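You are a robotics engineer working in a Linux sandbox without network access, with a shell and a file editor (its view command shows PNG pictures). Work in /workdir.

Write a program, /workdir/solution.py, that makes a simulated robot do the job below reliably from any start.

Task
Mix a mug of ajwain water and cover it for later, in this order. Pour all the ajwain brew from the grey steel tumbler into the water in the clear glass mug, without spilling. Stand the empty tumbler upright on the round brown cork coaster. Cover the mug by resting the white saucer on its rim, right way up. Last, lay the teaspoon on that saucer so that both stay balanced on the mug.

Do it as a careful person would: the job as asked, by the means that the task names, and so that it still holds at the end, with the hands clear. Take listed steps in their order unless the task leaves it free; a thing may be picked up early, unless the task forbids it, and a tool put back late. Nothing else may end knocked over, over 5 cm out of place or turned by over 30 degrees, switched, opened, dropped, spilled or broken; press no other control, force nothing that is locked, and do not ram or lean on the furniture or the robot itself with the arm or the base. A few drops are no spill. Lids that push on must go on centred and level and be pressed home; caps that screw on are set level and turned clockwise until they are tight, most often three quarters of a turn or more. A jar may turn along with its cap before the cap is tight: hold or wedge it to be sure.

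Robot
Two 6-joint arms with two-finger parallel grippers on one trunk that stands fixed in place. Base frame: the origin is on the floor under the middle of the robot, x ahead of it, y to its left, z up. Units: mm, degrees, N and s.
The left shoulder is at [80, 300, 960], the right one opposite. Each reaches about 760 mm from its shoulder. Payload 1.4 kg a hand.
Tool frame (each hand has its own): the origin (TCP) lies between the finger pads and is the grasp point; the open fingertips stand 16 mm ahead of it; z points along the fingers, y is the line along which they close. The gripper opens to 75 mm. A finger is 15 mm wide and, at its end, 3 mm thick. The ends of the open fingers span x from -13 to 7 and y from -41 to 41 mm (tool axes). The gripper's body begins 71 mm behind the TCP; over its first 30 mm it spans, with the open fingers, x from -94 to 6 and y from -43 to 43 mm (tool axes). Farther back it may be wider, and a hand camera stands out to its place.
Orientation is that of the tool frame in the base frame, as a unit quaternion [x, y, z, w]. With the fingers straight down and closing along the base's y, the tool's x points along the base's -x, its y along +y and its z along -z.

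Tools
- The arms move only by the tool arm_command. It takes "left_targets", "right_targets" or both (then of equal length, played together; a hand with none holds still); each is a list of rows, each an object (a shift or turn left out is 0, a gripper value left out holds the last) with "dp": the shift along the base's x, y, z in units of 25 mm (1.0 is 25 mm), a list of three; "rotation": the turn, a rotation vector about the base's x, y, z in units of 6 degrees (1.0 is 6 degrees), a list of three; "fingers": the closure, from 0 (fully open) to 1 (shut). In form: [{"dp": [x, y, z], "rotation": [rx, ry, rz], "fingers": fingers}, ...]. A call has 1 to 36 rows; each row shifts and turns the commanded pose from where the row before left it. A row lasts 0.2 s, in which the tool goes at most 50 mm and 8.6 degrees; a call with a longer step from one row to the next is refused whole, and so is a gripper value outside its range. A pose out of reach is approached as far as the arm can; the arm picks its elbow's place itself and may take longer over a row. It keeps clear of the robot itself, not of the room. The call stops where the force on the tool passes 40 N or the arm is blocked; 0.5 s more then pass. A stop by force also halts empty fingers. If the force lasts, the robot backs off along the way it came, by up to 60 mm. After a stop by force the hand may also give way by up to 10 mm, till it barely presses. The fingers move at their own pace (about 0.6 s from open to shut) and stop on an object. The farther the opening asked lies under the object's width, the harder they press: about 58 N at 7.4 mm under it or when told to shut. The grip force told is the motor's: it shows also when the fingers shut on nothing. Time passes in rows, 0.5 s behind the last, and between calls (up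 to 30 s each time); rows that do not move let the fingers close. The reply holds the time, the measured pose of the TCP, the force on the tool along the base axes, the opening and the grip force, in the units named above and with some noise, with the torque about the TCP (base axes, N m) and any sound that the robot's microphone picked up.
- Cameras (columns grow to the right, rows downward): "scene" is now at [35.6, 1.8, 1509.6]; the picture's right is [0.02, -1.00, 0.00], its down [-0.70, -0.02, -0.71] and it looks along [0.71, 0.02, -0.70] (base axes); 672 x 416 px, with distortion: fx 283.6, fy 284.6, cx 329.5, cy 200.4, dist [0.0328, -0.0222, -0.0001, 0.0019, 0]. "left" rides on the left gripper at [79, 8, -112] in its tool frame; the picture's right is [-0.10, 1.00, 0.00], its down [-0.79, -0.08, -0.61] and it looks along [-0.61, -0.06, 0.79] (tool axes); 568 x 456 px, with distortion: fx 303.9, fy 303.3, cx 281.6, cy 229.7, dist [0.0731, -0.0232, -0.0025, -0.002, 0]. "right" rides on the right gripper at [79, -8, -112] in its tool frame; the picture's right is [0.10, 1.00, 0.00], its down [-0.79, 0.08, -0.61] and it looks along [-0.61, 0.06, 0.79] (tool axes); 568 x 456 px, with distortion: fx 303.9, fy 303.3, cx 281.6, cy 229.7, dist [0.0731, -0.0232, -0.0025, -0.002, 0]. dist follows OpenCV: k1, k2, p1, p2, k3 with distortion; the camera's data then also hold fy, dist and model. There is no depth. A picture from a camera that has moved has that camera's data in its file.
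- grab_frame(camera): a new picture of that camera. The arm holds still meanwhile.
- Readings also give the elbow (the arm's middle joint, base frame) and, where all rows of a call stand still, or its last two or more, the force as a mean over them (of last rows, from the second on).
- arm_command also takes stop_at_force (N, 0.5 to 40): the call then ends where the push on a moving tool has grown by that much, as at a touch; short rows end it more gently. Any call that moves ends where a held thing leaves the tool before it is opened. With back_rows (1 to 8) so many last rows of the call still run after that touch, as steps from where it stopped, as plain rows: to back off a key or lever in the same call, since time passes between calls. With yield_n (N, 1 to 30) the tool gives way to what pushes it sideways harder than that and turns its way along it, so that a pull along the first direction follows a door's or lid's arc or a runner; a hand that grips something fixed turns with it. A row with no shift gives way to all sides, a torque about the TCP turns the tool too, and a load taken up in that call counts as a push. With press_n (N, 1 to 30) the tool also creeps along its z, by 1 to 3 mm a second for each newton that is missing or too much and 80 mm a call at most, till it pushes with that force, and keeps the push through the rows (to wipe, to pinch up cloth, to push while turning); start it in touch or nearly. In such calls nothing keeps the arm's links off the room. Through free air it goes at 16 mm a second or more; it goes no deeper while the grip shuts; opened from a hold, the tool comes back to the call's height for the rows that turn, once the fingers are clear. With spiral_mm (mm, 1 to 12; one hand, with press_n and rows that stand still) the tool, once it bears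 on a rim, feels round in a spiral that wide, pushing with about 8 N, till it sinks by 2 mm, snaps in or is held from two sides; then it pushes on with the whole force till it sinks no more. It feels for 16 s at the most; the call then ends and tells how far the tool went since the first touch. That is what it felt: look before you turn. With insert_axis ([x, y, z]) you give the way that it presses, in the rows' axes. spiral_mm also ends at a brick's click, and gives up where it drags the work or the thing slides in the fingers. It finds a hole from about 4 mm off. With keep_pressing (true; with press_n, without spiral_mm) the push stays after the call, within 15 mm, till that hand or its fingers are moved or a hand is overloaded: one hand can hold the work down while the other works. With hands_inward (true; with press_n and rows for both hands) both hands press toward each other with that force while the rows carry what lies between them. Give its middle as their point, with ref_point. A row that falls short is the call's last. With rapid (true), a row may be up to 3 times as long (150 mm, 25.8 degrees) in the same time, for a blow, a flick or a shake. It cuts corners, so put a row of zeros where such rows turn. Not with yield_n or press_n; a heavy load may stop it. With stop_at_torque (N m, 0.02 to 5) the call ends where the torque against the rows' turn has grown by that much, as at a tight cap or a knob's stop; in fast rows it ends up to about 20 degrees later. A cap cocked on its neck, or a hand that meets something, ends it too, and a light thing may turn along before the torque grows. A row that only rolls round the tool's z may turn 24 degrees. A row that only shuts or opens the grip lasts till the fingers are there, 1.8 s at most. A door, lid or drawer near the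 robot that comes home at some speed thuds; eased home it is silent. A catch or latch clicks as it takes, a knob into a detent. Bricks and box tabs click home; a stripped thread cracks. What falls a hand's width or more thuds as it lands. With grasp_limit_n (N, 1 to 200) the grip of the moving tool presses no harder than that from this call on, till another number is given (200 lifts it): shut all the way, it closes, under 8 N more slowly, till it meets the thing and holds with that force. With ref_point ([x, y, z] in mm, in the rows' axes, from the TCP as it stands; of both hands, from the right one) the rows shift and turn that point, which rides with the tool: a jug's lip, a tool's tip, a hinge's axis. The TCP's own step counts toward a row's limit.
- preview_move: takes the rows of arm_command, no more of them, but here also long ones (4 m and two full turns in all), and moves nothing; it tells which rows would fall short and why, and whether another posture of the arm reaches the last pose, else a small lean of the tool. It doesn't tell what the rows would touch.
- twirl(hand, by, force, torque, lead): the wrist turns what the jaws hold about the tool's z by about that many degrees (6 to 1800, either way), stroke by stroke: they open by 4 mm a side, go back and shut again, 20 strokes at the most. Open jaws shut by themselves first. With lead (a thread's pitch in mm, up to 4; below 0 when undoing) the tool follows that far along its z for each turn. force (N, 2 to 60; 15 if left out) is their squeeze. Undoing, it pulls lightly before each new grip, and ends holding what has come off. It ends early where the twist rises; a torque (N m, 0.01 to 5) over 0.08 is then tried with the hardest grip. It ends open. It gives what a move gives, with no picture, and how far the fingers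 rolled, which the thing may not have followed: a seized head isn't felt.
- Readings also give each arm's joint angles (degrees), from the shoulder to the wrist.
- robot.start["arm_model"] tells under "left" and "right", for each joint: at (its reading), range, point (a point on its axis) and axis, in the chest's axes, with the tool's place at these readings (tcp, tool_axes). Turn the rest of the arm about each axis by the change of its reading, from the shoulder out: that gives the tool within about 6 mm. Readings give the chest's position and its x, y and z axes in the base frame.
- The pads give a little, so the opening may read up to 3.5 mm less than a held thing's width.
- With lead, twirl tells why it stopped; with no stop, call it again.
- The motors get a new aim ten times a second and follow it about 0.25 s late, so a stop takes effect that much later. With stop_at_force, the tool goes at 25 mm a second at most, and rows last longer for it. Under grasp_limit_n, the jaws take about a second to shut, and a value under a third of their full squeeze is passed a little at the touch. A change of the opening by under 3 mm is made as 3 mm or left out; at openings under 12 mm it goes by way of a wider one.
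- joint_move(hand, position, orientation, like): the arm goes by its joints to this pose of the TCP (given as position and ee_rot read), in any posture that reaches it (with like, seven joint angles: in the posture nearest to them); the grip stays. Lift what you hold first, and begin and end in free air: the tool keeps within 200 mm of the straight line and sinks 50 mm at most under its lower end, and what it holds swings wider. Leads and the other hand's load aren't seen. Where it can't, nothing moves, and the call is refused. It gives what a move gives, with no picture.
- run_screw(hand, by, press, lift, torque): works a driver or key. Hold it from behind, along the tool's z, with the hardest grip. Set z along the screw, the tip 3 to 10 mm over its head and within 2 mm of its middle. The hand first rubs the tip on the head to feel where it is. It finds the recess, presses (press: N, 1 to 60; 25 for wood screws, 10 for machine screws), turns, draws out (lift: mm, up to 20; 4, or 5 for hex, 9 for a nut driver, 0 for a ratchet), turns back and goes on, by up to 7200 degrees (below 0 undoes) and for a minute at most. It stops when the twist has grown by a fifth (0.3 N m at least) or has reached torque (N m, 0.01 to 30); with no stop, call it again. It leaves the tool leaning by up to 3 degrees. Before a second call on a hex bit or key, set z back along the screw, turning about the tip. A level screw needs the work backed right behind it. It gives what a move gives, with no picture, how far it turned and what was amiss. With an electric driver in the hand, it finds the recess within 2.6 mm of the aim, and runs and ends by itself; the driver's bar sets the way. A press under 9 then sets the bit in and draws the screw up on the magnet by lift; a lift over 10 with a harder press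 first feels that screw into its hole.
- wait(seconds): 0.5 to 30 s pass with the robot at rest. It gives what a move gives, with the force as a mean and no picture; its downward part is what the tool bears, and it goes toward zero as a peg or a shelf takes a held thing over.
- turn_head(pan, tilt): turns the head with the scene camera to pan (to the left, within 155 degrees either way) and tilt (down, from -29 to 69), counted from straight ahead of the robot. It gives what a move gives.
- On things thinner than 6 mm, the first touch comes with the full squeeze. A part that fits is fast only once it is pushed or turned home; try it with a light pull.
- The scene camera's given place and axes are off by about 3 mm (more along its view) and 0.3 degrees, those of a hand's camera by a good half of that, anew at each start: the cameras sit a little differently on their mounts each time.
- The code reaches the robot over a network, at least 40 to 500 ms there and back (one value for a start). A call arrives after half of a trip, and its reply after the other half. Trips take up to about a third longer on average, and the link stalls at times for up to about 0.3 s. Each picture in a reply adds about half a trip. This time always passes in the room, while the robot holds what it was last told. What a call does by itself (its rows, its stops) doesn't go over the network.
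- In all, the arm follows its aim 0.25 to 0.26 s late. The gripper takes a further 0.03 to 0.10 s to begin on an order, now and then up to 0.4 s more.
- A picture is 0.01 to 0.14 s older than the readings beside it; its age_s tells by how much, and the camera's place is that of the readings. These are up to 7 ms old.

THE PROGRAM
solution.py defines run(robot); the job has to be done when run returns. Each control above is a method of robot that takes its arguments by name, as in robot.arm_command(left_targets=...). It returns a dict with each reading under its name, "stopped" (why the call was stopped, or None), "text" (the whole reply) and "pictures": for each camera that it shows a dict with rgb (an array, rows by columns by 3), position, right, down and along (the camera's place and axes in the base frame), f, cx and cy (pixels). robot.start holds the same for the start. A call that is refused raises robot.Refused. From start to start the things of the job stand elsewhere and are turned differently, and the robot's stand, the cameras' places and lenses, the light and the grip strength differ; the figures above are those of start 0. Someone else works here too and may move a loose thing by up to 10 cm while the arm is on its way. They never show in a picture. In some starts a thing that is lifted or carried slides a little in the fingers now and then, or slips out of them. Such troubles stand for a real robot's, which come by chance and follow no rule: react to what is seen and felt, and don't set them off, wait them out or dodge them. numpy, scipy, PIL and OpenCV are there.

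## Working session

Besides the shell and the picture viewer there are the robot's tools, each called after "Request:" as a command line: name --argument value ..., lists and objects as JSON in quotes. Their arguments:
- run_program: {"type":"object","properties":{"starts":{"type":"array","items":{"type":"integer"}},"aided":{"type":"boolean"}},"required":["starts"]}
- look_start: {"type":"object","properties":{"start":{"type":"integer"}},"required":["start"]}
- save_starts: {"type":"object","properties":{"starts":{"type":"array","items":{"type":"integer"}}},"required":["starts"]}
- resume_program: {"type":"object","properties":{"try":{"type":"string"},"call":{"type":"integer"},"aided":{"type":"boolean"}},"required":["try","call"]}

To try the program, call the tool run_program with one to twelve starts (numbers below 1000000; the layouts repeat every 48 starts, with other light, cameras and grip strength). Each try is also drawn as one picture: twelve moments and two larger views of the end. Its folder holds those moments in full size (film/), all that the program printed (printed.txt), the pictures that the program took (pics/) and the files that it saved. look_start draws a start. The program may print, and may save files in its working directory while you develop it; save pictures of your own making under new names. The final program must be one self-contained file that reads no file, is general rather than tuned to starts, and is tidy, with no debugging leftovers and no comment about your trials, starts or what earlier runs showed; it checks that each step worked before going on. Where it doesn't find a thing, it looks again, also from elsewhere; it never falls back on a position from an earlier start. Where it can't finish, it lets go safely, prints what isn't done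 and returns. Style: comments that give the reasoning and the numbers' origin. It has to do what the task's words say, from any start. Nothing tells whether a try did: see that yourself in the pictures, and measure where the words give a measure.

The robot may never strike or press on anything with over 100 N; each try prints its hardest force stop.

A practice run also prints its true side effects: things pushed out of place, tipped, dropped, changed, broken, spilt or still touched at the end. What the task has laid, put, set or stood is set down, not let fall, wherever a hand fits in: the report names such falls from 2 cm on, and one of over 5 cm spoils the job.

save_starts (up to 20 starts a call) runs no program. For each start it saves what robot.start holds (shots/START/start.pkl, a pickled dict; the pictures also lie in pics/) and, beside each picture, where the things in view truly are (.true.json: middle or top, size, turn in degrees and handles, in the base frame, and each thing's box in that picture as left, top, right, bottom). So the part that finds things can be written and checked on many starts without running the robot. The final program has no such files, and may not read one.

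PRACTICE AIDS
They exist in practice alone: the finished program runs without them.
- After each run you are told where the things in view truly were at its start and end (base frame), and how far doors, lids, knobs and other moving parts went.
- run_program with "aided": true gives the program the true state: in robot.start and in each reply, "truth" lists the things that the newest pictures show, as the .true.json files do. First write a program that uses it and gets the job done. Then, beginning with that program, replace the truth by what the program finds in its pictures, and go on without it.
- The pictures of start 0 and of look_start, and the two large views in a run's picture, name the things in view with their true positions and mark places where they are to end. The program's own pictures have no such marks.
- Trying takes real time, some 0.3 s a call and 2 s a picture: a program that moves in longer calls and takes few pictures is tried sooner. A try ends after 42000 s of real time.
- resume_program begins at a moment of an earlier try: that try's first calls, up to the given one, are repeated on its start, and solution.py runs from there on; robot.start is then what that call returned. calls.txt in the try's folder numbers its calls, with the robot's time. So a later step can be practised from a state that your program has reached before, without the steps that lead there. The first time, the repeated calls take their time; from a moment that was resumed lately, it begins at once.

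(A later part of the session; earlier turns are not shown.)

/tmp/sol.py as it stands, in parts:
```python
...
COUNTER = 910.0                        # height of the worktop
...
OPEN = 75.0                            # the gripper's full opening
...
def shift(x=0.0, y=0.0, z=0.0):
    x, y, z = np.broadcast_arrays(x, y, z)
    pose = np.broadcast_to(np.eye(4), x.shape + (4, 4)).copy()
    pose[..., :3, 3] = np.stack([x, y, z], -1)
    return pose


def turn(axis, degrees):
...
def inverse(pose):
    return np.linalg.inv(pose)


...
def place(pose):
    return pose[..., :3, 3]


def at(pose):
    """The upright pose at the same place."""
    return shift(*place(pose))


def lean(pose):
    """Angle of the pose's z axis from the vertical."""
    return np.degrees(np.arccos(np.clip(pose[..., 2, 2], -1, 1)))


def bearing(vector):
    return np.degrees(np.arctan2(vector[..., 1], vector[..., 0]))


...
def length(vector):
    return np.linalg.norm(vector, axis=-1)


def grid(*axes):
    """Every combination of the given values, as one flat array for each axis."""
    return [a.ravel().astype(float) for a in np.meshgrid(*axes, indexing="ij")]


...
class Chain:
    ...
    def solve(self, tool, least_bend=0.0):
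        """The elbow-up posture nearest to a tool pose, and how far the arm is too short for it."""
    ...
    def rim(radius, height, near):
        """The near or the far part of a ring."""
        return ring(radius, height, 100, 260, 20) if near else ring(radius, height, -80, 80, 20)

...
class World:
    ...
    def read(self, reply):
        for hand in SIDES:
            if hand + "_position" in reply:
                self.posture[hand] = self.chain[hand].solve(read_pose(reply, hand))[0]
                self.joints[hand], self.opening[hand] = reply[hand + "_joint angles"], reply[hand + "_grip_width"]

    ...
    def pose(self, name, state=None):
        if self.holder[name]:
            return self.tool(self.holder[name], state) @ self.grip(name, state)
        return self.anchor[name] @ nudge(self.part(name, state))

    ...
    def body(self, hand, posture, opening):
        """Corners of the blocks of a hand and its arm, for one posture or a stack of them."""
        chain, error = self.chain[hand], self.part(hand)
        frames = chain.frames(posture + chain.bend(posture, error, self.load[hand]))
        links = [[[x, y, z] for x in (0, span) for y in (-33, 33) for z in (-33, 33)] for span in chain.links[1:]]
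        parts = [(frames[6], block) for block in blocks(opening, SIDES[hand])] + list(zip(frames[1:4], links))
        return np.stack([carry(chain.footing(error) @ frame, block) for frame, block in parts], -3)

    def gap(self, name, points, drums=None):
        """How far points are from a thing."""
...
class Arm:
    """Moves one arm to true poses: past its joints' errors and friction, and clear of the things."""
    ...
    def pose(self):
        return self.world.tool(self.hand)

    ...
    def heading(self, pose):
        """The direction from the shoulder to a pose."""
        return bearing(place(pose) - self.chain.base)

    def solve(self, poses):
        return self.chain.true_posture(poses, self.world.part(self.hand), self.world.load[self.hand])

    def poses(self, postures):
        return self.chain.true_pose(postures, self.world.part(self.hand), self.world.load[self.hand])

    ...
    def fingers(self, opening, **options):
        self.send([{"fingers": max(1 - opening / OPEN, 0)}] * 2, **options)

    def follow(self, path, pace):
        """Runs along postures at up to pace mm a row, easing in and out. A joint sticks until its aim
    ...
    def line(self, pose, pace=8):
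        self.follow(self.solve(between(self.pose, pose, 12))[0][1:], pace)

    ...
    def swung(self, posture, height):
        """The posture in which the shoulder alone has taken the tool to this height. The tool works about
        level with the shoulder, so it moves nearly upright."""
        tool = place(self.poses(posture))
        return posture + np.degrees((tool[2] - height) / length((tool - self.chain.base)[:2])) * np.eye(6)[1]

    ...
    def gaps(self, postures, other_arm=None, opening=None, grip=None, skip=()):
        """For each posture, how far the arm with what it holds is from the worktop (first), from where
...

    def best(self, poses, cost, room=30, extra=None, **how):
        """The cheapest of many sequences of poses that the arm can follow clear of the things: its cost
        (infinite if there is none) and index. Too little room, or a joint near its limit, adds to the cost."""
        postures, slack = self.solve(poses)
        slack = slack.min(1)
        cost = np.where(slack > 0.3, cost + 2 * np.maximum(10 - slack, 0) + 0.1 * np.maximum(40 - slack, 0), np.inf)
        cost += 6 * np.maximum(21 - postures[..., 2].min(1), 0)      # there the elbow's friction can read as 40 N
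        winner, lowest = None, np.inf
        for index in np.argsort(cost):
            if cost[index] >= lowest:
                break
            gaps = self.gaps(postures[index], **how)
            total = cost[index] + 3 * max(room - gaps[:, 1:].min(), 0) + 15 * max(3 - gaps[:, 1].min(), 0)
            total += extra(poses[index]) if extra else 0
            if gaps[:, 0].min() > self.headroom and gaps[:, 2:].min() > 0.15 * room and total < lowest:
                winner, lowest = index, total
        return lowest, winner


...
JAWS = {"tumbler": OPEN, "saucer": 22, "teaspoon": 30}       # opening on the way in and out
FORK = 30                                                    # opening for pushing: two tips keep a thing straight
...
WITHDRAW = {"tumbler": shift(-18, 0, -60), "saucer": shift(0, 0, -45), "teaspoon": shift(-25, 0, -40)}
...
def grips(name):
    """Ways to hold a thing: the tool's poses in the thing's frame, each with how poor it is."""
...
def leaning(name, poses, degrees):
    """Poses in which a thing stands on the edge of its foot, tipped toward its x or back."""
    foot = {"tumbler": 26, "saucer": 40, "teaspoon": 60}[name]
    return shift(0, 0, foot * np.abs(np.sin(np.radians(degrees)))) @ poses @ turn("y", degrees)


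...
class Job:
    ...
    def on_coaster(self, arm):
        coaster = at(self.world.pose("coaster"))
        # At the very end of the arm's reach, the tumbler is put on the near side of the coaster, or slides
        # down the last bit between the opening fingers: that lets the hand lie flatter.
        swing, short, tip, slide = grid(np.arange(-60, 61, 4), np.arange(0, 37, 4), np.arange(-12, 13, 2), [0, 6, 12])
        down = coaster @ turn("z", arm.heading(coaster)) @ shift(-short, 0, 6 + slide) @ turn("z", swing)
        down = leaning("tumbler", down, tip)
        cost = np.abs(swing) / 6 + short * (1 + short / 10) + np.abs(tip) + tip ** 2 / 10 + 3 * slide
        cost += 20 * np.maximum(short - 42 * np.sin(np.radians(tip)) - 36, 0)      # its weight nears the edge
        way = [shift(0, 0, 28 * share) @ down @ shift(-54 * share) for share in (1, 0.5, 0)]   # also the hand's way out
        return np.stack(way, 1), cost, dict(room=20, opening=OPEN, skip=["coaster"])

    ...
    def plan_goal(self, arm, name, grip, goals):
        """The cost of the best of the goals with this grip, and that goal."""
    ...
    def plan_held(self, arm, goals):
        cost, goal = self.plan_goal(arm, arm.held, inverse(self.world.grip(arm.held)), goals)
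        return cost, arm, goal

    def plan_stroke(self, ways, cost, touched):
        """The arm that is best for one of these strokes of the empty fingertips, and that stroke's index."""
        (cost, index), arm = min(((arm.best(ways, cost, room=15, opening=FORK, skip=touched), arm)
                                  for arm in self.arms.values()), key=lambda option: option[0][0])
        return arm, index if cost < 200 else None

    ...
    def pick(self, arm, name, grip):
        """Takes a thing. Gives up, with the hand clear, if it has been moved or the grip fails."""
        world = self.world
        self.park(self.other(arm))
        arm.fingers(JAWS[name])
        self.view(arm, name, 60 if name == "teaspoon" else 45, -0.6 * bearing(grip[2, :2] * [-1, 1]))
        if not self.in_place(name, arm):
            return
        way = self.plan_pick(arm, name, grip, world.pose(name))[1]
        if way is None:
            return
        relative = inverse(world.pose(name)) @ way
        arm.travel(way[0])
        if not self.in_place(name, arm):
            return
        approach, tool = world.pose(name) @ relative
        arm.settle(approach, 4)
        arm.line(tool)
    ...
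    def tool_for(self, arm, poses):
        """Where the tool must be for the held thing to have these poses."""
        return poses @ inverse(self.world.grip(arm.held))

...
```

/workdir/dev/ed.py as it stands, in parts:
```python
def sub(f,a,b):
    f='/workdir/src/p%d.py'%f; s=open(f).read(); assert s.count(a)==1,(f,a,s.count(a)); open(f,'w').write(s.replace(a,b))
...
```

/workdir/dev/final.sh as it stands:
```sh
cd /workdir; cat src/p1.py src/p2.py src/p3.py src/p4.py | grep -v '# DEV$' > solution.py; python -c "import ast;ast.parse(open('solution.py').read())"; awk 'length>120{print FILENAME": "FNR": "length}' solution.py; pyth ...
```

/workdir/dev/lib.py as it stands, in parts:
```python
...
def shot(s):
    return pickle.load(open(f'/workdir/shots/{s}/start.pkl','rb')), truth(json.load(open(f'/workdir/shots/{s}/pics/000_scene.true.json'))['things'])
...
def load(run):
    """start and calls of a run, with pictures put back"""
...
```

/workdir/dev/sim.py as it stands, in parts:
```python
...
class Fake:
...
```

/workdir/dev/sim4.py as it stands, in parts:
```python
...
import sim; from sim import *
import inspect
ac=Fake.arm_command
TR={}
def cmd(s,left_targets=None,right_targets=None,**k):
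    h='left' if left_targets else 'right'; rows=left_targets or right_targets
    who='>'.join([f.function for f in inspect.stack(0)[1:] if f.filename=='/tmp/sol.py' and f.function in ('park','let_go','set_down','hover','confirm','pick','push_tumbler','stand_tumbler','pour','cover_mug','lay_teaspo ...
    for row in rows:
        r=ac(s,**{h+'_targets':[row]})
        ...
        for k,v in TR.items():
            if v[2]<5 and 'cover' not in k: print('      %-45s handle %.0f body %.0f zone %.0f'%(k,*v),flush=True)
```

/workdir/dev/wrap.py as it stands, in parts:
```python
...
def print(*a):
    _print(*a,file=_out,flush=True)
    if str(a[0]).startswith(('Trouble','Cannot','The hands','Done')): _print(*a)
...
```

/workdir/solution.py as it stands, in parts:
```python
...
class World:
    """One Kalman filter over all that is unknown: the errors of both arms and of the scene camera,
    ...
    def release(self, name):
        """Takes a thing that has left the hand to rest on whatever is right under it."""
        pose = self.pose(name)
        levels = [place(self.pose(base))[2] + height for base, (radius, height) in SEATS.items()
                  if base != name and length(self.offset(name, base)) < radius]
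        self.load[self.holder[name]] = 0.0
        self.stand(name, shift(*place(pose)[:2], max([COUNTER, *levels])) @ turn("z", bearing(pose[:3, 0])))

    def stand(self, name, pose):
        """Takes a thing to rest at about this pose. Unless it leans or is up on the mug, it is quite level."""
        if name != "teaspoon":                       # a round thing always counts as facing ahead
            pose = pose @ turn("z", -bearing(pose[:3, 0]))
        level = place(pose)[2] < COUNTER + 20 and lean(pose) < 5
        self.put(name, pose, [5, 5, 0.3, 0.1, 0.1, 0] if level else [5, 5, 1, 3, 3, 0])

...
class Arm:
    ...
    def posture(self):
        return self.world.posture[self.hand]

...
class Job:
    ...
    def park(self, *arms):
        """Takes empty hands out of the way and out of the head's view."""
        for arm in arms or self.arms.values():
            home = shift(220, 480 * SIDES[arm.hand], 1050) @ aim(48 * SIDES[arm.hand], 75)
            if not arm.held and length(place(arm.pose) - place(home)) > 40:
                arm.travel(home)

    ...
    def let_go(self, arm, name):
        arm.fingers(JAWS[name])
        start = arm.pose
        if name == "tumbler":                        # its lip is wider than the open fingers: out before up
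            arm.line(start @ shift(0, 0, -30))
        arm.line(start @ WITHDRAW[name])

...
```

```bash
cd /workdir/dev; cat ed.py; cat > e91.py <<'E'
from ed import *
sub(3,'''    def best(self, poses, cost, room=30, extra=None, **how):
        """The cheapest of many sequences of poses that the arm can follow clear of the things: its cost
        (infinite if there is none) and index. Too little room, or a joint near its limit, adds to the cost."""''',
'''    def best(self, poses, cost, room=30, tight=0, extra=None, **how):
        """The cheapest of many sequences of poses that the arm can follow clear of the things: its cost
        (infinite if there is none) and index. Too little room, or a joint near its limit, adds to the cost;
        a gap that counts as tight adds ten times as much."""''')
sub(3,'''            total += extra(poses[index]) if extra else 0
''','''            total += 30 * max(tight - gaps[:, 2:].min(), 0) + (extra(poses[index]) if extra else 0)
''')
sub(4,'''        way = [shift(0, 0, 28 * share) @ down @ shift(-54 * share) for share in (1, 0.5, 0)]   # also the hand's way out
        return np.stack(way, 1), cost, dict(room=20, opening=OPEN, skip=["coaster"])''',
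'''        # The way in is also the hand's way out, which begins nearly level. Over the full mug a finger could hook
        # its rim, and the errors of hand and mug add up to some 10 mm.
        way = [shift(0, 0, up) @ down @ shift(-back) for back, up in ((54, 28), (29, 8), (0, 0))]
        return np.stack(way, 1), cost, dict(room=20, tight=12, opening=OPEN, skip=["coaster"])''')
sub(4,'''        (cost, index), arm = min(((arm.best(ways, cost, room=15, opening=FORK, skip=touched), arm)''',
'''        (cost, index), arm = min(((arm.best(ways, cost, room=15, tight=6, opening=FORK, skip=touched), arm)''')
E
python e91.py; python - <<'E'
import re
s=open('sim4.py').read().replace("if v[2]<5 and 'cover' not in k","if min(v[:2])<25 and 'cover' not in k and 'lay' not in k").replace("import inspect\n","import inspect\n_sd4=sim._sd\ndef sd4(self,arm,pose):\n    if arm.held=='tumbler' and place(pose)[0]>600: print('      down',place(pose),'pitch %.0f head %.0f'%(lean(self.tool_for(arm,pose))-90,bearing(self.tool_for(arm,pose)[:3,2])))\n    return _sd4(self,arm,pose)\nsim._sd=sd4\n")
open('sim4.py','w').write(s)
E
(timeout 400 python sim4.py "[30,34]" > s4a.txt 2>&1 &) ; timeout 400 python sim4.py "[40,46,6]" > s4b.txt 2>&1; sleep 5; cat s4a.txt s4b.txt | cut -c1-220
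```

```text
def sub(f,a,b):
    f='/workdir/src/p%d.py'%f; s=open(f).read(); assert s.count(a)==1,(f,a,s.count(a)); open(f,'w').write(s.replace(a,b))
def cut(f,a,b,new):
    f='/workdir/src/p%d.py'%f; s=open(f).read(); assert s.count(a)==1,(f,a,s.count(a)); i=s.index(a); j=s.index(b,i) if b else len(s); open(f,'w').write(s[:i]+new+s[j:])
      down [761.    57.   932.51] pitch 14 head -39
30 146s 241 58 tum:L0 4 <spin 58 wet 34 el 30> inf 5r [off 290 lean 0 sl 49 gap 54] 724 tum:L3 445 445 [off 0 lean 10 sl 1 gap 9] 2 sau:R0 1 34 tea:R21 27 [off 10 lean 14 sl 11 gap 60] Done. HANDLE 12 tumbler x 450(-13) 
      pour                                          handle 42 body 25 zone 14
      stand_tumbler>set_down                        handle 12 body 16 zone -1
      stand_tumbler>set_down>let_go                 handle 12 body 16 zone -0
      down [772.91  49.31 932.51] pitch 12 head -23
34 38s 248 58 tum:L0 8 <spin 68 wet 29 el 54> 528 13r [off 325 lean 0 sl 53 gap 95] 230 tum:L2 140 140 [off 16 lean 10 sl 7 gap 33] 4 sau:R0 1 24 tea:L15 7 [off 0 lean 4 sl 36 gap 100] Done.  x 400(-132) 570(-72) 428(+2)
      pour                                          handle 25 body 15 zone 15
      stand_tumbler>set_down>let_go                 handle 45 body 22 zone 20
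      down [753.81  31.34 932.51] pitch 12 head -41
40 107s 283 58 tum:L0 8 <spin 68 wet 29 el 45> 426 10r [off 309 lean 0 sl 53 gap 49] 237 tum:L2 147 147 [off 12 lean 10 sl 5 gap 22] 70 tea:R21 13 [off 331 lean 0 sl 36 gap 100] 2 sau:R1 1 11 tea:L15 8 [off 0 lean 4 sl 2
      pour                                          handle 15 body 16 zone 15
      stand_tumbler>set_down>let_go                 handle 32 body 20 zone 12
      down [720.2  -85.24 929.81] pitch 24 head 42
46 62s 209 58 tum:R0 8 <spin 58 wet 34 el 40> 98 98 [off 4 lean 4 sl 9 gap 31] 2 sau:R0 1 9 tea:R13 8 [off 10 lean 4 sl 33 gap 83] Done.  x 353(-183) 534(-111) 392(+3)
      pour                                          handle 26 body 24 zone 14
      stand_tumbler>hover                           handle 21 body 24 zone 16
      stand_tumbler>confirm                         handle 21 body 24 zone 16
      stand_tumbler>set_down                        handle 19 body 24 zone 14
      stand_tumbler>set_down>let_go                 handle 19 body 25 zone 14
      stand_tumbler>park                            handle 21 body 39 zone 19
      down [739.   -48.56 925.62] pitch 20 head 4
6 40s 224 67 tum:R0 10 <spin 68 wet 29 el 39> 126 126 [off 16 lean 8 sl 6 gap 38] 2 sau:R1 1 18 tea:R21 9 [off 0 lean 4 sl 18 gap 83] Done.  x 564(-52) 679(-5) 430(+3)
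      pour                                          handle 16 body 16 zone 15
```

```bash
cd /workdir/dev; cat > c92.py <<'E'
from lib import *
import sim
s,log=pickle.load(open('../runs/058_start366/log.pkl','rb')); snap=pickle.load(open('../runs/058_start366/snap.pkl','rb'))
job=Job(sim.Fake(s)); w=job.world
for a,b in snap[115][1].items(): setattr(w,a,b)
arm=job.arms['left']; t=time.time()
cost,_,goal=job.plan_held(arm,job.on_coaster)
tool=job.tool_for(arm,goal); q,sl=arm.solve(tool); g=arm.gaps(q,opening=OPEN,skip=['coaster'])
print('cost %.0f'%cost,'%.0fs'%(time.time()-t),'off',place(goal[-1])-place(w.pose('coaster')),'lean %.0f'%lean(goal[-1]),'pitch %.0f head %.0f'%(lean(tool[-1])-90,bearing(tool[-1][:3,2])),'slack',sl,'elbow',q[:,2],'gaps',g[:,2:].min(1),'zone',g[:,1],'top',g[:,0])
E
python c92.py; cat > e92.py <<'E'
from ed import *
sub(4,'''        coaster = at(self.world.pose("coaster"))
        # At the very end of the arm's reach, the tumbler is put on the near side of the coaster, or slides
        # down the last bit between the opening fingers: that lets the hand lie flatter.
        swing, short, tip, slide = grid(np.arange(-60, 61, 4), np.arange(0, 37, 4), np.arange(-12, 13, 2), [0, 6, 12])
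        down = coaster @ turn("z", arm.heading(coaster)) @ shift(-short, 0, 6 + slide) @ turn("z", swing)
        down = leaning("tumbler", down, tip)
        cost = np.abs(swing) / 6 + short * (1 + short / 10) + np.abs(tip) + tip ** 2 / 10 + 3 * slide
        cost += 20 * np.maximum(short - 42 * np.sin(np.radians(tip)) - 36, 0)      # its weight nears the edge
''','''        coaster = at(self.world.pose("coaster")) @ turn("z", arm.heading(self.world.pose("coaster")))
        # At the very end of the arm's reach, the tumbler is put on the near side of the coaster, or slides
        # down the last bit between the opening fingers: that lets the hand lie flatter. Where the mug stands
        # in the hand's way, it may also go a little to the side that is away from the mug.
        swing, short, beside, tip, slide = grid(np.arange(-60, 61, 4), np.arange(0, 37, 4), [0, 12],
                                                np.arange(-12, 13, 2), [0, 6, 12])
        beside *= -np.sign(place(inverse(coaster) @ self.world.pose("mug"))[1])
        down = leaning("tumbler", coaster @ shift(-short, beside, 6 + slide) @ turn("z", swing), tip)
        off = np.hypot(short, beside)
        cost = np.abs(swing) / 6 + off * (1 + off / 10) + np.abs(tip) + tip ** 2 / 10 + 3 * slide
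        cost += 20 * np.maximum(off - 42 * np.sin(np.radians(tip)) - 36, 0)      # its weight nears the edge
''')
E
python e92.py; python c92.py
```

```text
cost 559 10s off [-3.78  1.3  18.91] lean 2 pitch 18 head -36 slack [31.9  23.41  3.48] elbow [47.9  39.41 19.48] gaps [15.24  5.63  4.54] zone [-8.97  3.59 -9.56] top [47.68 26.8  17.79]
cost 483 21s off [ 0.1  12.65 18.91] lean 2 pitch 18 head -36 slack [30.96 22.4   1.72] elbow [46.96 38.4  17.72] gaps [17.87  6.42  4.56] zone [-3.17  7.86  2.42] top [47.68 26.81 17.8 ]
```

```bash
cd /workdir/dev; cat > c93.py <<'E'
from lib import *
import sim
s,log=pickle.load(open('../runs/058_start366/log.pkl','rb')); snap=pickle.load(open('../runs/058_start366/snap.pkl','rb'))
job=Job(sim.Fake(s)); w=job.world
for a,b in snap[115][1].items(): setattr(w,a,b)
arm=job.arms['left']
coaster=at(w.pose('coaster'))@turn('z',arm.heading(w.pose('coaster')))
print('mug',place(inverse(coaster)@w.pose('mug')))
names=['body','rack','wrist','cam','f+tip','f+root','f-tip','f-root','l1','l2','l3']
for tag,grip in [('held',inverse(w.grip('tumbler')))]+[('g%d'%i,g) for i,(g,_) in enumerate(grips('tumbler')) if i in (2,3)]:
    swing,short,beside,tip,slide=grid(np.arange(-40,21,4),[0,8,16],[0,12,20],np.arange(-12,13,4),[6,12])
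    down=leaning('tumbler',coaster@shift(-short,beside,6+slide)@turn('z',swing),tip)
    q,sl=arm.solve(down@grip); ok=np.where(sl>.3)[0]
    pts=Arm.LATTICE@w.body('left',q[ok],75); G=w.gap('mug',pts).min(-1); Z=w.gap('mug',pts,[(0,70,0,78)]).min((-1,-2)); top=pts[...,2].min((-1,-2))-COUNTER
    print(tag,len(ok))
    for b in (0,12,20):
        m=np.where((beside[ok]==b)&(top>-2))[0]
        for j in m[np.argsort(-G[m].min(1))[:3]]:
            i=ok[j]; print('   swing %d short %d beside %d tip %d slide %d sl %.0f el %.0f gap %.1f %s zone %.0f'%(swing[i],short[i],beside[i],tip[i],slide[i],sl[i],q[i,2],G[j].min(),names[G[j].argmin()],Z[j]))
E
python c93.py
```

```text
mug [-137.07  -25.06    0.04]
held 1110
   swing -12 short 8 beside 0 tip 4 slide 12 sl 2 el 18 gap 8.5 f-root zone -16
   swing -12 short 16 beside 0 tip 4 slide 12 sl 11 el 27 gap 6.0 f-root zone -16
   swing -16 short 16 beside 0 tip 4 slide 12 sl 7 el 23 gap 4.9 f-tip zone -8
   swing -8 short 8 beside 12 tip 4 slide 12 sl 5 el 21 gap 8.9 f-root zone -16
   swing -12 short 8 beside 12 tip 4 slide 12 sl 1 el 17 gap 8.3 f-root zone -7
   swing -8 short 16 beside 12 tip 4 slide 12 sl 13 el 29 gap 6.2 f-root zone -14
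   swing -4 short 8 beside 20 tip 4 slide 12 sl 7 el 23 gap 10.3 f-root zone -16
   swing -8 short 8 beside 20 tip 4 slide 12 sl 4 el 20 gap 8.5 f-root zone -8
   swing -4 short 16 beside 20 tip 4 slide 12 sl 14 el 30 gap 7.7 f-root zone -16
g2 620
   swing -16 short 8 beside 0 tip -4 slide 12 sl 1 el 17 gap 1.8 f-root zone -13
   swing -12 short 8 beside 0 tip -4 slide 12 sl 6 el 22 gap 1.8 f-root zone -22
   swing -12 short 0 beside 0 tip -8 slide 12 sl 13 el 29 gap 1.3 body zone -22
   swing -4 short 0 beside 12 tip -4 slide 6 sl 3 el 19 gap 2.4 cam zone -29
   swing -4 short 0 beside 12 tip -4 slide 12 sl 1 el 17 gap 2.4 cam zone -27
   swing -8 short 8 beside 12 tip -4 slide 12 sl 8 el 24 gap 2.3 f-root zone -19
   swing -4 short 0 beside 20 tip -4 slide 12 sl 0 el 16 gap 6.5 body zone -21
   swing -4 short 8 beside 20 tip -4 slide 12 sl 10 el 26 gap 4.6 f-root zone -20
   swing -4 short 0 beside 20 tip -4 slide 6 sl 3 el 19 gap 2.2 body zone -21
g3 506
   swing -16 short 16 beside 0 tip -4 slide 12 sl 1 el 17 gap 12.2 f-tip zone -8
   swing -16 short 0 beside 0 tip -8 slide 12 sl 3 el 19 gap 11.8 f-root zone -11
   swing -12 short 16 beside 0 tip -4 slide 12 sl 6 el 22 gap 11.2 cam zone -13
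   swing -8 short 16 beside 12 tip -4 slide 12 sl 8 el 24 gap 13.7 cam zone -11
   swing -12 short 16 beside 12 tip -4 slide 12 sl 5 el 21 gap 13.0 f-root zone -8
   swing -12 short 0 beside 12 tip -8 slide 12 sl 6 el 22 gap 12.2 f-root zone -9
   swing -8 short 16 beside 20 tip -4 slide 12 sl 8 el 24 gap 13.5 f-root zone -8
   swing -8 short 0 beside 20 tip -8 slide 12 sl 9 el 25 gap 13.5 f-root zone -10
   swing -4 short 16 beside 20 tip -4 slide 12 sl 10 el 26 gap 13.1 cam zone -13
```

```bash
cd /workdir/dev; cat mkres.py; cat > e93.py <<'E'
from ed import *
sub(4,'''        arm.fingers(JAWS[name])
        start = arm.pose
        if name == "tumbler":                        # its lip is wider than the open fingers: out before up
            arm.line(start @ shift(0, 0, -30))
        arm.line(start @ WITHDRAW[name])
''','''        """Opens the fingers and withdraws. The tumbler's lip is wider than the open fingers, so the hand backs
        out before it goes up. Close over the mug it first rises a little all the same, not to hook the rim."""
        arm.fingers(JAWS[name])
        start = arm.pose
        if name == "tumbler":
            out = shift(0, 0, [0, -30])
            if arm.gaps(arm.solve(start @ out)[0], skip=[name, "coaster"])[:, 2:].min() < 14:
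                arm.follow(arm.swung(arm.posture, place(start)[2] + 12), 4)
                start = arm.pose
            arm.line(start @ out[1])
        arm.line(start @ WITHDRAW[name])
''')
E
python e93.py; (timeout 900 python sim4.py "[30,34,24,13,14,36]" > s4a.txt 2>&1 &) ; (timeout 900 python sim4.py "[40,46,6,25,37,45]" > s4b.txt 2>&1 &)
```

```text
"""mkres.py run n: a practice build that goes on, with the world as it was known at picture n, from a resumed moment"""
from c56 import *
import base64,zlib,sys
run,n=sys.argv[1],int(sys.argv[2]); job,w=restore(run,n)
k=[i for i in sorted(job.snap) if i<n and job.snap[i][0]=='scene' and not any(job.snap[i][1]['holder'].values())]
w2=copy.deepcopy(w); w2.__dict__.update(copy.deepcopy(job.snap[29][1])); w2.find_edge(w2.develop('scene',job.log[28][2]['pictures']['scene']))
start=copy.deepcopy(R.start)
for p in start['pictures'].values(): p['rgb']=np.full_like(p['rgb'],90)
h=w.holder['tumbler']; last=[r for _,_,r in job.log[:n-2] if isinstance(r,dict) and h+'_grip_width' in r][-1][h+'_grip_width']
state=dict(job.snap[n][1],edge=w2.edge,last_opening=last); print(w2.edge,last)
blob=base64.b64encode(zlib.compress(pickle.dumps((start,state)))).decode()
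open('/workdir/solution.py','a').write('''
import base64 as _b, zlib as _z
_start,_state=_pk.loads(_z.decompress(_b.b64decode(%r)))
_init=Job.__init__
def _init2(s,robot):
    now=robot.start; robot.start=_start; w=World(_start); w.__dict__.update(_state); w.read(now)
    W=globals()['World']; globals()['World']=lambda st: w
    try: _init(s,robot)
    finally: globals()['World']=W
Job.__init__=_init2
Job.survey=lambda s: None
'''%blob); print(len(blob))
```

```bash
cd /workdir/dev; cat > c94.py <<'E'
from lib import *
import base64,zlib
s,log=pickle.load(open('../runs/058_start366/log.pkl','rb')); snap=pickle.load(open('../runs/058_start366/snap.pkl','rb'))
start=copy.deepcopy(s); start.pop('truth',None)
for p in start['pictures'].values(): p['rgb']=np.full_like(p['rgb'],90)
blob=base64.b64encode(zlib.compress(pickle.dumps((start,snap[115][1])))).decode()
src=''.join(l for i in (1,2,3,4) for l in open(f'/workdir/src/p{i}.py') if not l.endswith('# DEV\n'))
open('/workdir/solution.py','w').write(src+'''
import base64 as _b, zlib as _z, pickle as _pk
_start,_state=_pk.loads(_z.decompress(_b.b64decode(%r)))
def run(robot):
    now=robot.start; w=World(_start); w.__dict__.update(_state); w.read(now); w.release('tumbler'); w.stand('tumbler',shift(756,60,916))
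    globals()['World']=lambda st: w
    job=Job(robot); arm=job.arms['left']; f=arm.follow
    def g(*a):
        f(*a); print(place(arm.pose).round(1), arm.gaps(arm.posture[None],skip=['tumbler','coaster'])[0,2:].min().round(1))
    arm.follow=g; print(place(arm.pose).round(1))
    job.let_go(arm,'tumbler'); job.park(); robot.grab_frame(camera='scene')
'''%blob)
E
python c94.py; python -c "import ast;ast.parse(open('../solution.py').read())"
```

```text
(no output)
```

Request:
resume_program --try "057_start366" --call 106

```text
start 366: the program ran to its end; ended at 369 s after 9 calls; force stops 0; side effects: none; picture: runs/062_start366/film.png
truly, at the start (base frame, mm): steel tumbler middle [463.0, 68.0, 957.0], turned -178.0 degrees; glass mug middle [632.0, 90.0, 955.0], turned 54.0 degrees; coaster middle [761.0, 57.0, 913.0], turned -86.0 degrees; saucer middle [650.0, -198.0, 920.0], turned 116.0 degrees; rim of the glass mug top [623.0, 78.0, 1000.0], turned -138.0 degrees; teaspoon middle [438.0, -63.0, 918.0], turned -125.0 degrees; kitchen scale tare button middle [628.0, 459.0, 929.0], slid to -0.0 (shut 0.0, open 2.0)
truly, at the end (base frame, mm): steel tumbler middle [758.0, 59.0, 963.0], turned -178.0 degrees; glass mug middle [632.0, 90.0, 955.0], turned 54.0 degrees; coaster middle [761.0, 57.0, 913.0], turned -87.0 degrees; saucer middle [650.0, -198.0, 920.0], turned 116.0 degrees; rim of the glass mug top [623.0, 78.0, 1000.0], turned -138.0 degrees; teaspoon middle [438.0, -63.0, 918.0], turned -125.0 degrees; kitchen scale tare button middle [628.0, 459.0, 929.0], slid to -0.0 (shut 0.0, open 2.0)
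truly, parts that move: kitchen scale tare button slides from 0 (shut) to 2 (open) mm: -0 at the start, -0 to -0 on the way, -0 at the end; kettle switch turns from 0 (shut) to 14 (open) degrees: 0 at the start, 0 to 0 on the way, 0 at the end; kettle lid turns from 0 (shut) to 82 (open) degrees: -0 at the start, -0 to -0 on the way, -0 at the end; top drawer slides from 0 (shut) to 475 (open) mm: 0 at the start, 0 to 0 on the way, 0 at the end
[741.1  72.8 985.9]
[740.9  72.5 996.7] 7.5
[ 716.2   89.8 1001.2] 7.6
[ 700.1  101.3 1029.9] 25.9
[ 218.8  478.5 1050. ] 100.0
```

```bash
cd /workdir; cp final_v18.py solution.py; sleep 200; cat dev/s4a.txt dev/s4b.txt | cut -c1-200
```

```text
      down [737.93  31.78 932.51] pitch 12 head 39
30 282s 288 58 tum:L0 4 <spin 58 wet 34 el 30> inf 5r [off 290 lean 0 sl 49 gap 54] 606 tum:R2 517 517 [off 34 lean 10 sl 2 gap 13] 2 sau:R0 1 34 tea:R21 27 [off 10 lean 14 sl 11 gap 61] Done.  x 450(
      pour                                          handle 42 body 25 zone 14
      stand_tumbler>set_down                        handle 75 body 18 zone 6
      stand_tumbler>set_down>let_go                 handle 70 body 13 zone 4
      down [772.91  49.31 932.51] pitch 12 head -23
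34 60s 248 58 tum:L0 8 <spin 68 wet 29 el 54> 440 13r [off 325 lean 0 sl 53 gap 95] 230 tum:L2 140 140 [off 16 lean 10 sl 7 gap 33] 4 sau:R0 1 24 tea:L15 7 [off 0 lean 4 sl 36 gap 100] Done.  x 400(-1
      pour                                          handle 25 body 15 zone 15
      stand_tumbler>set_down>let_go                 handle 45 body 22 zone 20
      down [761.88  41.08 932.51] pitch 12 head -33
40 152s 283 58 tum:L0 8 <spin 68 wet 29 el 45> 391 10r [off 309 lean 0 sl 53 gap 49] 230 tum:L2 140 140 [off 14 lean 10 sl 9 gap 27] 70 tea:R21 13 [off 331 lean 0 sl 36 gap 100] 2 sau:R1 1 11 tea:L15 
      pour                                          handle 15 body 16 zone 15
      stand_tumbler>set_down>let_go                 handle 31 body 18 zone 14
      down [720.2  -85.24 929.81] pitch 24 head 42
46 88s 209 58 tum:R0 8 <spin 58 wet 34 el 40> 98 98 [off 4 lean 4 sl 9 gap 31] 2 sau:R0 1 9 tea:R13 8 [off 10 lean 4 sl 33 gap 83] Done.  x 353(-183) 534(-111) 392(+3)
      pour                                          handle 26 body 24 zone 14
      stand_tumbler>hover                           handle 21 body 24 zone 16
      stand_tumbler>confirm                         handle 21 body 24 zone 16
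      stand_tumbler>set_down                        handle 19 body 24 zone 14
      stand_tumbler>set_down>let_go                 handle 19 body 25 zone 14
      stand_tumbler>park                            handle 21 body 39 zone 19
      down [734.83 -37.3  925.62] pitch 20 head 4
6 61s 256 67 tum:R0 10 <spin 68 wet 29 el 39> 112 112 [off 20 lean 8 sl 5 gap 50] 2 sau:R1 1 18 tea:R21 9 [off 0 lean 4 sl 18 gap 88] Done.  x 564(-52) 679(-5) 430(+3)
      pour                                          handle 16 body 16 zone 15
      down [ 788.72 -117.82  932.51] pitch 12 head 30
25 56s 278 60 tum:R0 8 <spin 58 wet 34 el 43> 762 1r [off 338 lean 0 sl 49 gap 83] 288 tum:R2 198 198 [off 24 lean 10 sl 2 gap 41] 3 sau:R0 1 50 tea:R6 6 [off 0 lean 4 sl 45 gap 100] Done.  x 377(-86)
      pour                                          handle 24 body 24 zone 14
      down [727.28  38.46 925.62] pitch 20 head -41
37 21s 221 57 tum:L0 10 <spin 68 wet 29 el 37> 46 [off 4 lean 8 sl 9 gap 51] 2 sau:R1 1 12 tea:R15 7 [off 0 lean 4 sl 30 gap 42] Done.  x 408(+3) 592(-61) 415(+2)
      pour                                          handle 19 body 16 zone 16
      down [766.13 171.43 917.81] pitch 24 head -14
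45 10s 233 38 tum:L0 8 <spin 68 wet 29 el 56> 30 [off 8 lean 4 sl 7 gap 64] 2 sau:R0 1 16 tea:L21 6 [off 2 lean 4 sl 44 gap 100] Done.  x 414(-92) 584(-137) 466(+3)
      pour                                          handle 30 body 15 zone 14
```

```bash
cd /workdir/dev; pkill -f sim4.py; python - <<'E'
import re
s=open('e92.py').read()
import ed
calls=[]
ed_sub=ed.sub
ns={'sub':lambda f,a,b: ed_sub(f,b,a)}
exec(s.replace('from ed import *',''),ns)
E
diff -r ../src ../src_v18; cat > c95.py <<'E'
from lib import *
import sim
_oc=Job.on_coaster
for L in eval(sys.argv[1]):
    d,T=shot(L); job=Job(sim.Fake(d)); w=job.world
    for n in T: w.stand(n,T[n])
    w.stand('tumbler',shift(415,60,910))
    for tight in (0,8,12):
        def oc(arm):
            a,b,c=_oc(job,arm); c['tight']=tight; return a,b,c
        o=[]
        for arm in job.arms.values():
            for i,(g,poor) in enumerate(grips('tumbler')):
                if i in (0,4): continue
                c,goal=job.plan_goal(arm,'tumbler',g,oc)
                if goal is not None:
                    G=arm.gaps(arm.solve(goal@g)[0],opening=OPEN,skip=['coaster'],grip=('tumbler',inverse(g)))
                    o.append((c+poor,'%s%d %.0f off %.0f z %.0f gap %s zone %.0f'%(arm.hand[0],i,c+poor,length((place(goal[-1])-place(T['coaster']))[:2]),place(goal[-1])[2]-916,G[:,2:].min(1).round(),G[:,1].min())))
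        print(L,tight,' | '.join(b for a,b in sorted(o)[:3]),flush=True)
E
(python c95.py "[40,34]" > s4b.txt &); python c95.py "[30]"; sleep 20; cat s4b.txt
```

```text
diff -r ../src/p3.py ../src_v18/p3.py
242c242
<     def best(self, poses, cost, room=30, tight=0, extra=None, **how):
---
>     def best(self, poses, cost, room=30, extra=None, **how):
244,245c244
<         (infinite if there is none) and index. Too little room, or a joint near its limit, adds to the cost;
<         a gap that counts as tight adds ten times as much."""
---
>         (infinite if there is none) and index. Too little room, or a joint near its limit, adds to the cost."""
256c255
<             total += 30 * max(tight - gaps[:, 2:].min(), 0) + (extra(poses[index]) if extra else 0)
---
>             total += extra(poses[index]) if extra else 0
diff -r ../src/p4.py ../src_v18/p4.py
263,266c263,264
<         # The way in is also the hand's way out, which begins nearly level. Over the full mug a finger could hook
<         # its rim, and the errors of hand and mug add up to some 10 mm.
<         way = [shift(0, 0, up) @ down @ shift(-back) for back, up in ((54, 28), (29, 8), (0, 0))]
<         return np.stack(way, 1), cost, dict(room=20, tight=12, opening=OPEN, skip=["coaster"])
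---
>         way = [shift(0, 0, 28 * share) @ down @ shift(-54 * share) for share in (1, 0.5, 0)]   # also the hand's way out
>         return np.stack(way, 1), cost, dict(room=20, opening=OPEN, skip=["coaster"])
347c345
<         (cost, index), arm = min(((arm.best(ways, cost, room=15, tight=6, opening=FORK, skip=touched), arm)
---
>         (cost, index), arm = min(((arm.best(ways, cost, room=15, opening=FORK, skip=touched), arm)
539,540d536
<         """Opens the fingers and withdraws. The tumbler's lip is wider than the open fingers, so the hand backs
<         out before it goes up. Close over the mug it first rises a little all the same, not to hook the rim."""
543,548c539,540
<         if name == "tumbler":
<             out = shift(0, 0, [0, -30])
<             if arm.gaps(arm.solve(start @ out)[0], skip=[name, "coaster"])[:, 2:].min() < 14:
<                 arm.follow(arm.swung(arm.posture, place(start)[2] + 12), 4)
<                 start = arm.pose
<             arm.line(start @ out[1])
---
>         if name == "tumbler":                        # its lip is wider than the open fingers: out before up
>             arm.line(start @ shift(0, 0, -30))
30 0 l3 550 off 0 z 17 gap [13.  4.  6.] zone -5 | r3 716 off 28 z 17 gap [20. 10.  5.] zone -6 | r2 728 off 36 z 17 gap [15. 14.  7.] zone -7
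30 8 l3 604 off 0 z 17 gap [15.  7.  9.] zone -4 | r2 757 off 36 z 17 gap [15. 14.  7.] zone -7 | r3 780 off 32 z 5 gap [14. 15.  9.] zone -7
30 12 l3 724 off 0 z 17 gap [15.  7.  9.] zone -4 | r3 865 off 32 z 5 gap [14. 15.  9.] zone -7 | r2 877 off 36 z 17 gap [15. 14.  7.] zone -7
40 0 l2 207 off 4 z 17 gap [13.  6. 18.] zone 6 | l1 237 off 12 z 17 gap [ 8.  3. 15.] zone -0 | l3 357 off 0 z 5 gap [13.  6. 18.] zone 6
40 8 l2 219 off 8 z 17 gap [19. 11. 21.] zone 5 | l1 270 off 16 z 17 gap [15.  9. 18.] zone -1 | l3 363 off 4 z 5 gap [20. 12. 21.] zone 6
40 12 l2 237 off 12 z 17 gap [27. 18. 22.] zone 5 | l1 298 off 20 z 17 gap [23. 16. 18.] zone -1 | l3 363 off 4 z 5 gap [20. 12. 21.] zone 6
34 0 l2 228 off 16 z 17 gap [15. 10. 30.] zone 9 | l1 228 off 24 z 17 gap [ 9.  6. 27.] zone 4 | l3 364 off 8 z 5 gap [15. 11. 32.] zone 10
34 8 l2 228 off 16 z 17 gap [15. 10. 30.] zone 9 | l1 230 off 24 z 17 gap [10. 13. 29.] zone 4 | l3 364 off 8 z 5 gap [15. 11. 32.] zone 10
34 12 l2 230 off 16 z 17 gap [16. 16. 33.] zone 9 | l1 246 off 24 z 17 gap [14. 21. 33.] zone 4 | l3 365 off 8 z 5 gap [16. 17. 34.] zone 10
```

```bash
cd /workdir; cp -r src src_v19; sh dev/final.sh; cp solution.py final_v19.py; grep -c DEV solution.py; cd dev; (timeout 170 python sim3.py 5 "[2,5,9,21]" > s3a.txt 2>&1 &); timeout 170 python sim3.py 6 "[37,45,13,1]" | cut -c1-200; sleep 5; cut -c1-200 s3a.txt; python - <<'E'
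import cv2
im=cv2.imread('/workdir/runs/057_start408/film.png')[600:1000,0:640]
cv2.imwrite('/workdir/dev/t.png',cv2.resize(im[60:260,120:500],None,fx=3,fy=3,interpolation=cv2.INTER_CUBIC))
E
```

```text
1783 solution.py
0
OK  37 6 15s tum:L0 MOVE-sau[ 697. -211.] sau:R0 SLIDE-sau(-2 1 9) tea:R15 Done. off 4
OK  45 6 9s tum:L0 MOVE-coa[704. 214.] sau:R0 SLIDE-sau(3 7 -4) tea:L21 Done. off 0
OK  13 6 13s tum:R1 sau:R0 tea:R21 Done. off 4
OK  1 6 9s tum:R0 SLIDE-tum(1 -8 -10) SLIDE-tum(-2 2 4) sau:R0 tea:L21 Done. off 0
OK  2 5 29s tum:L0 SLIDE-tum(15 5 15) SLIDE-tum(8 -4 17) sau:R0 MOVE-tea[ 411. -199.] tea:L6 Done. off 0
OK  5 5 8s tum:L0 MOVE-mug[599.  30.] SLIDE-tum(11 -6 -3) sau:R0 tea:R15 Done. off 0
```

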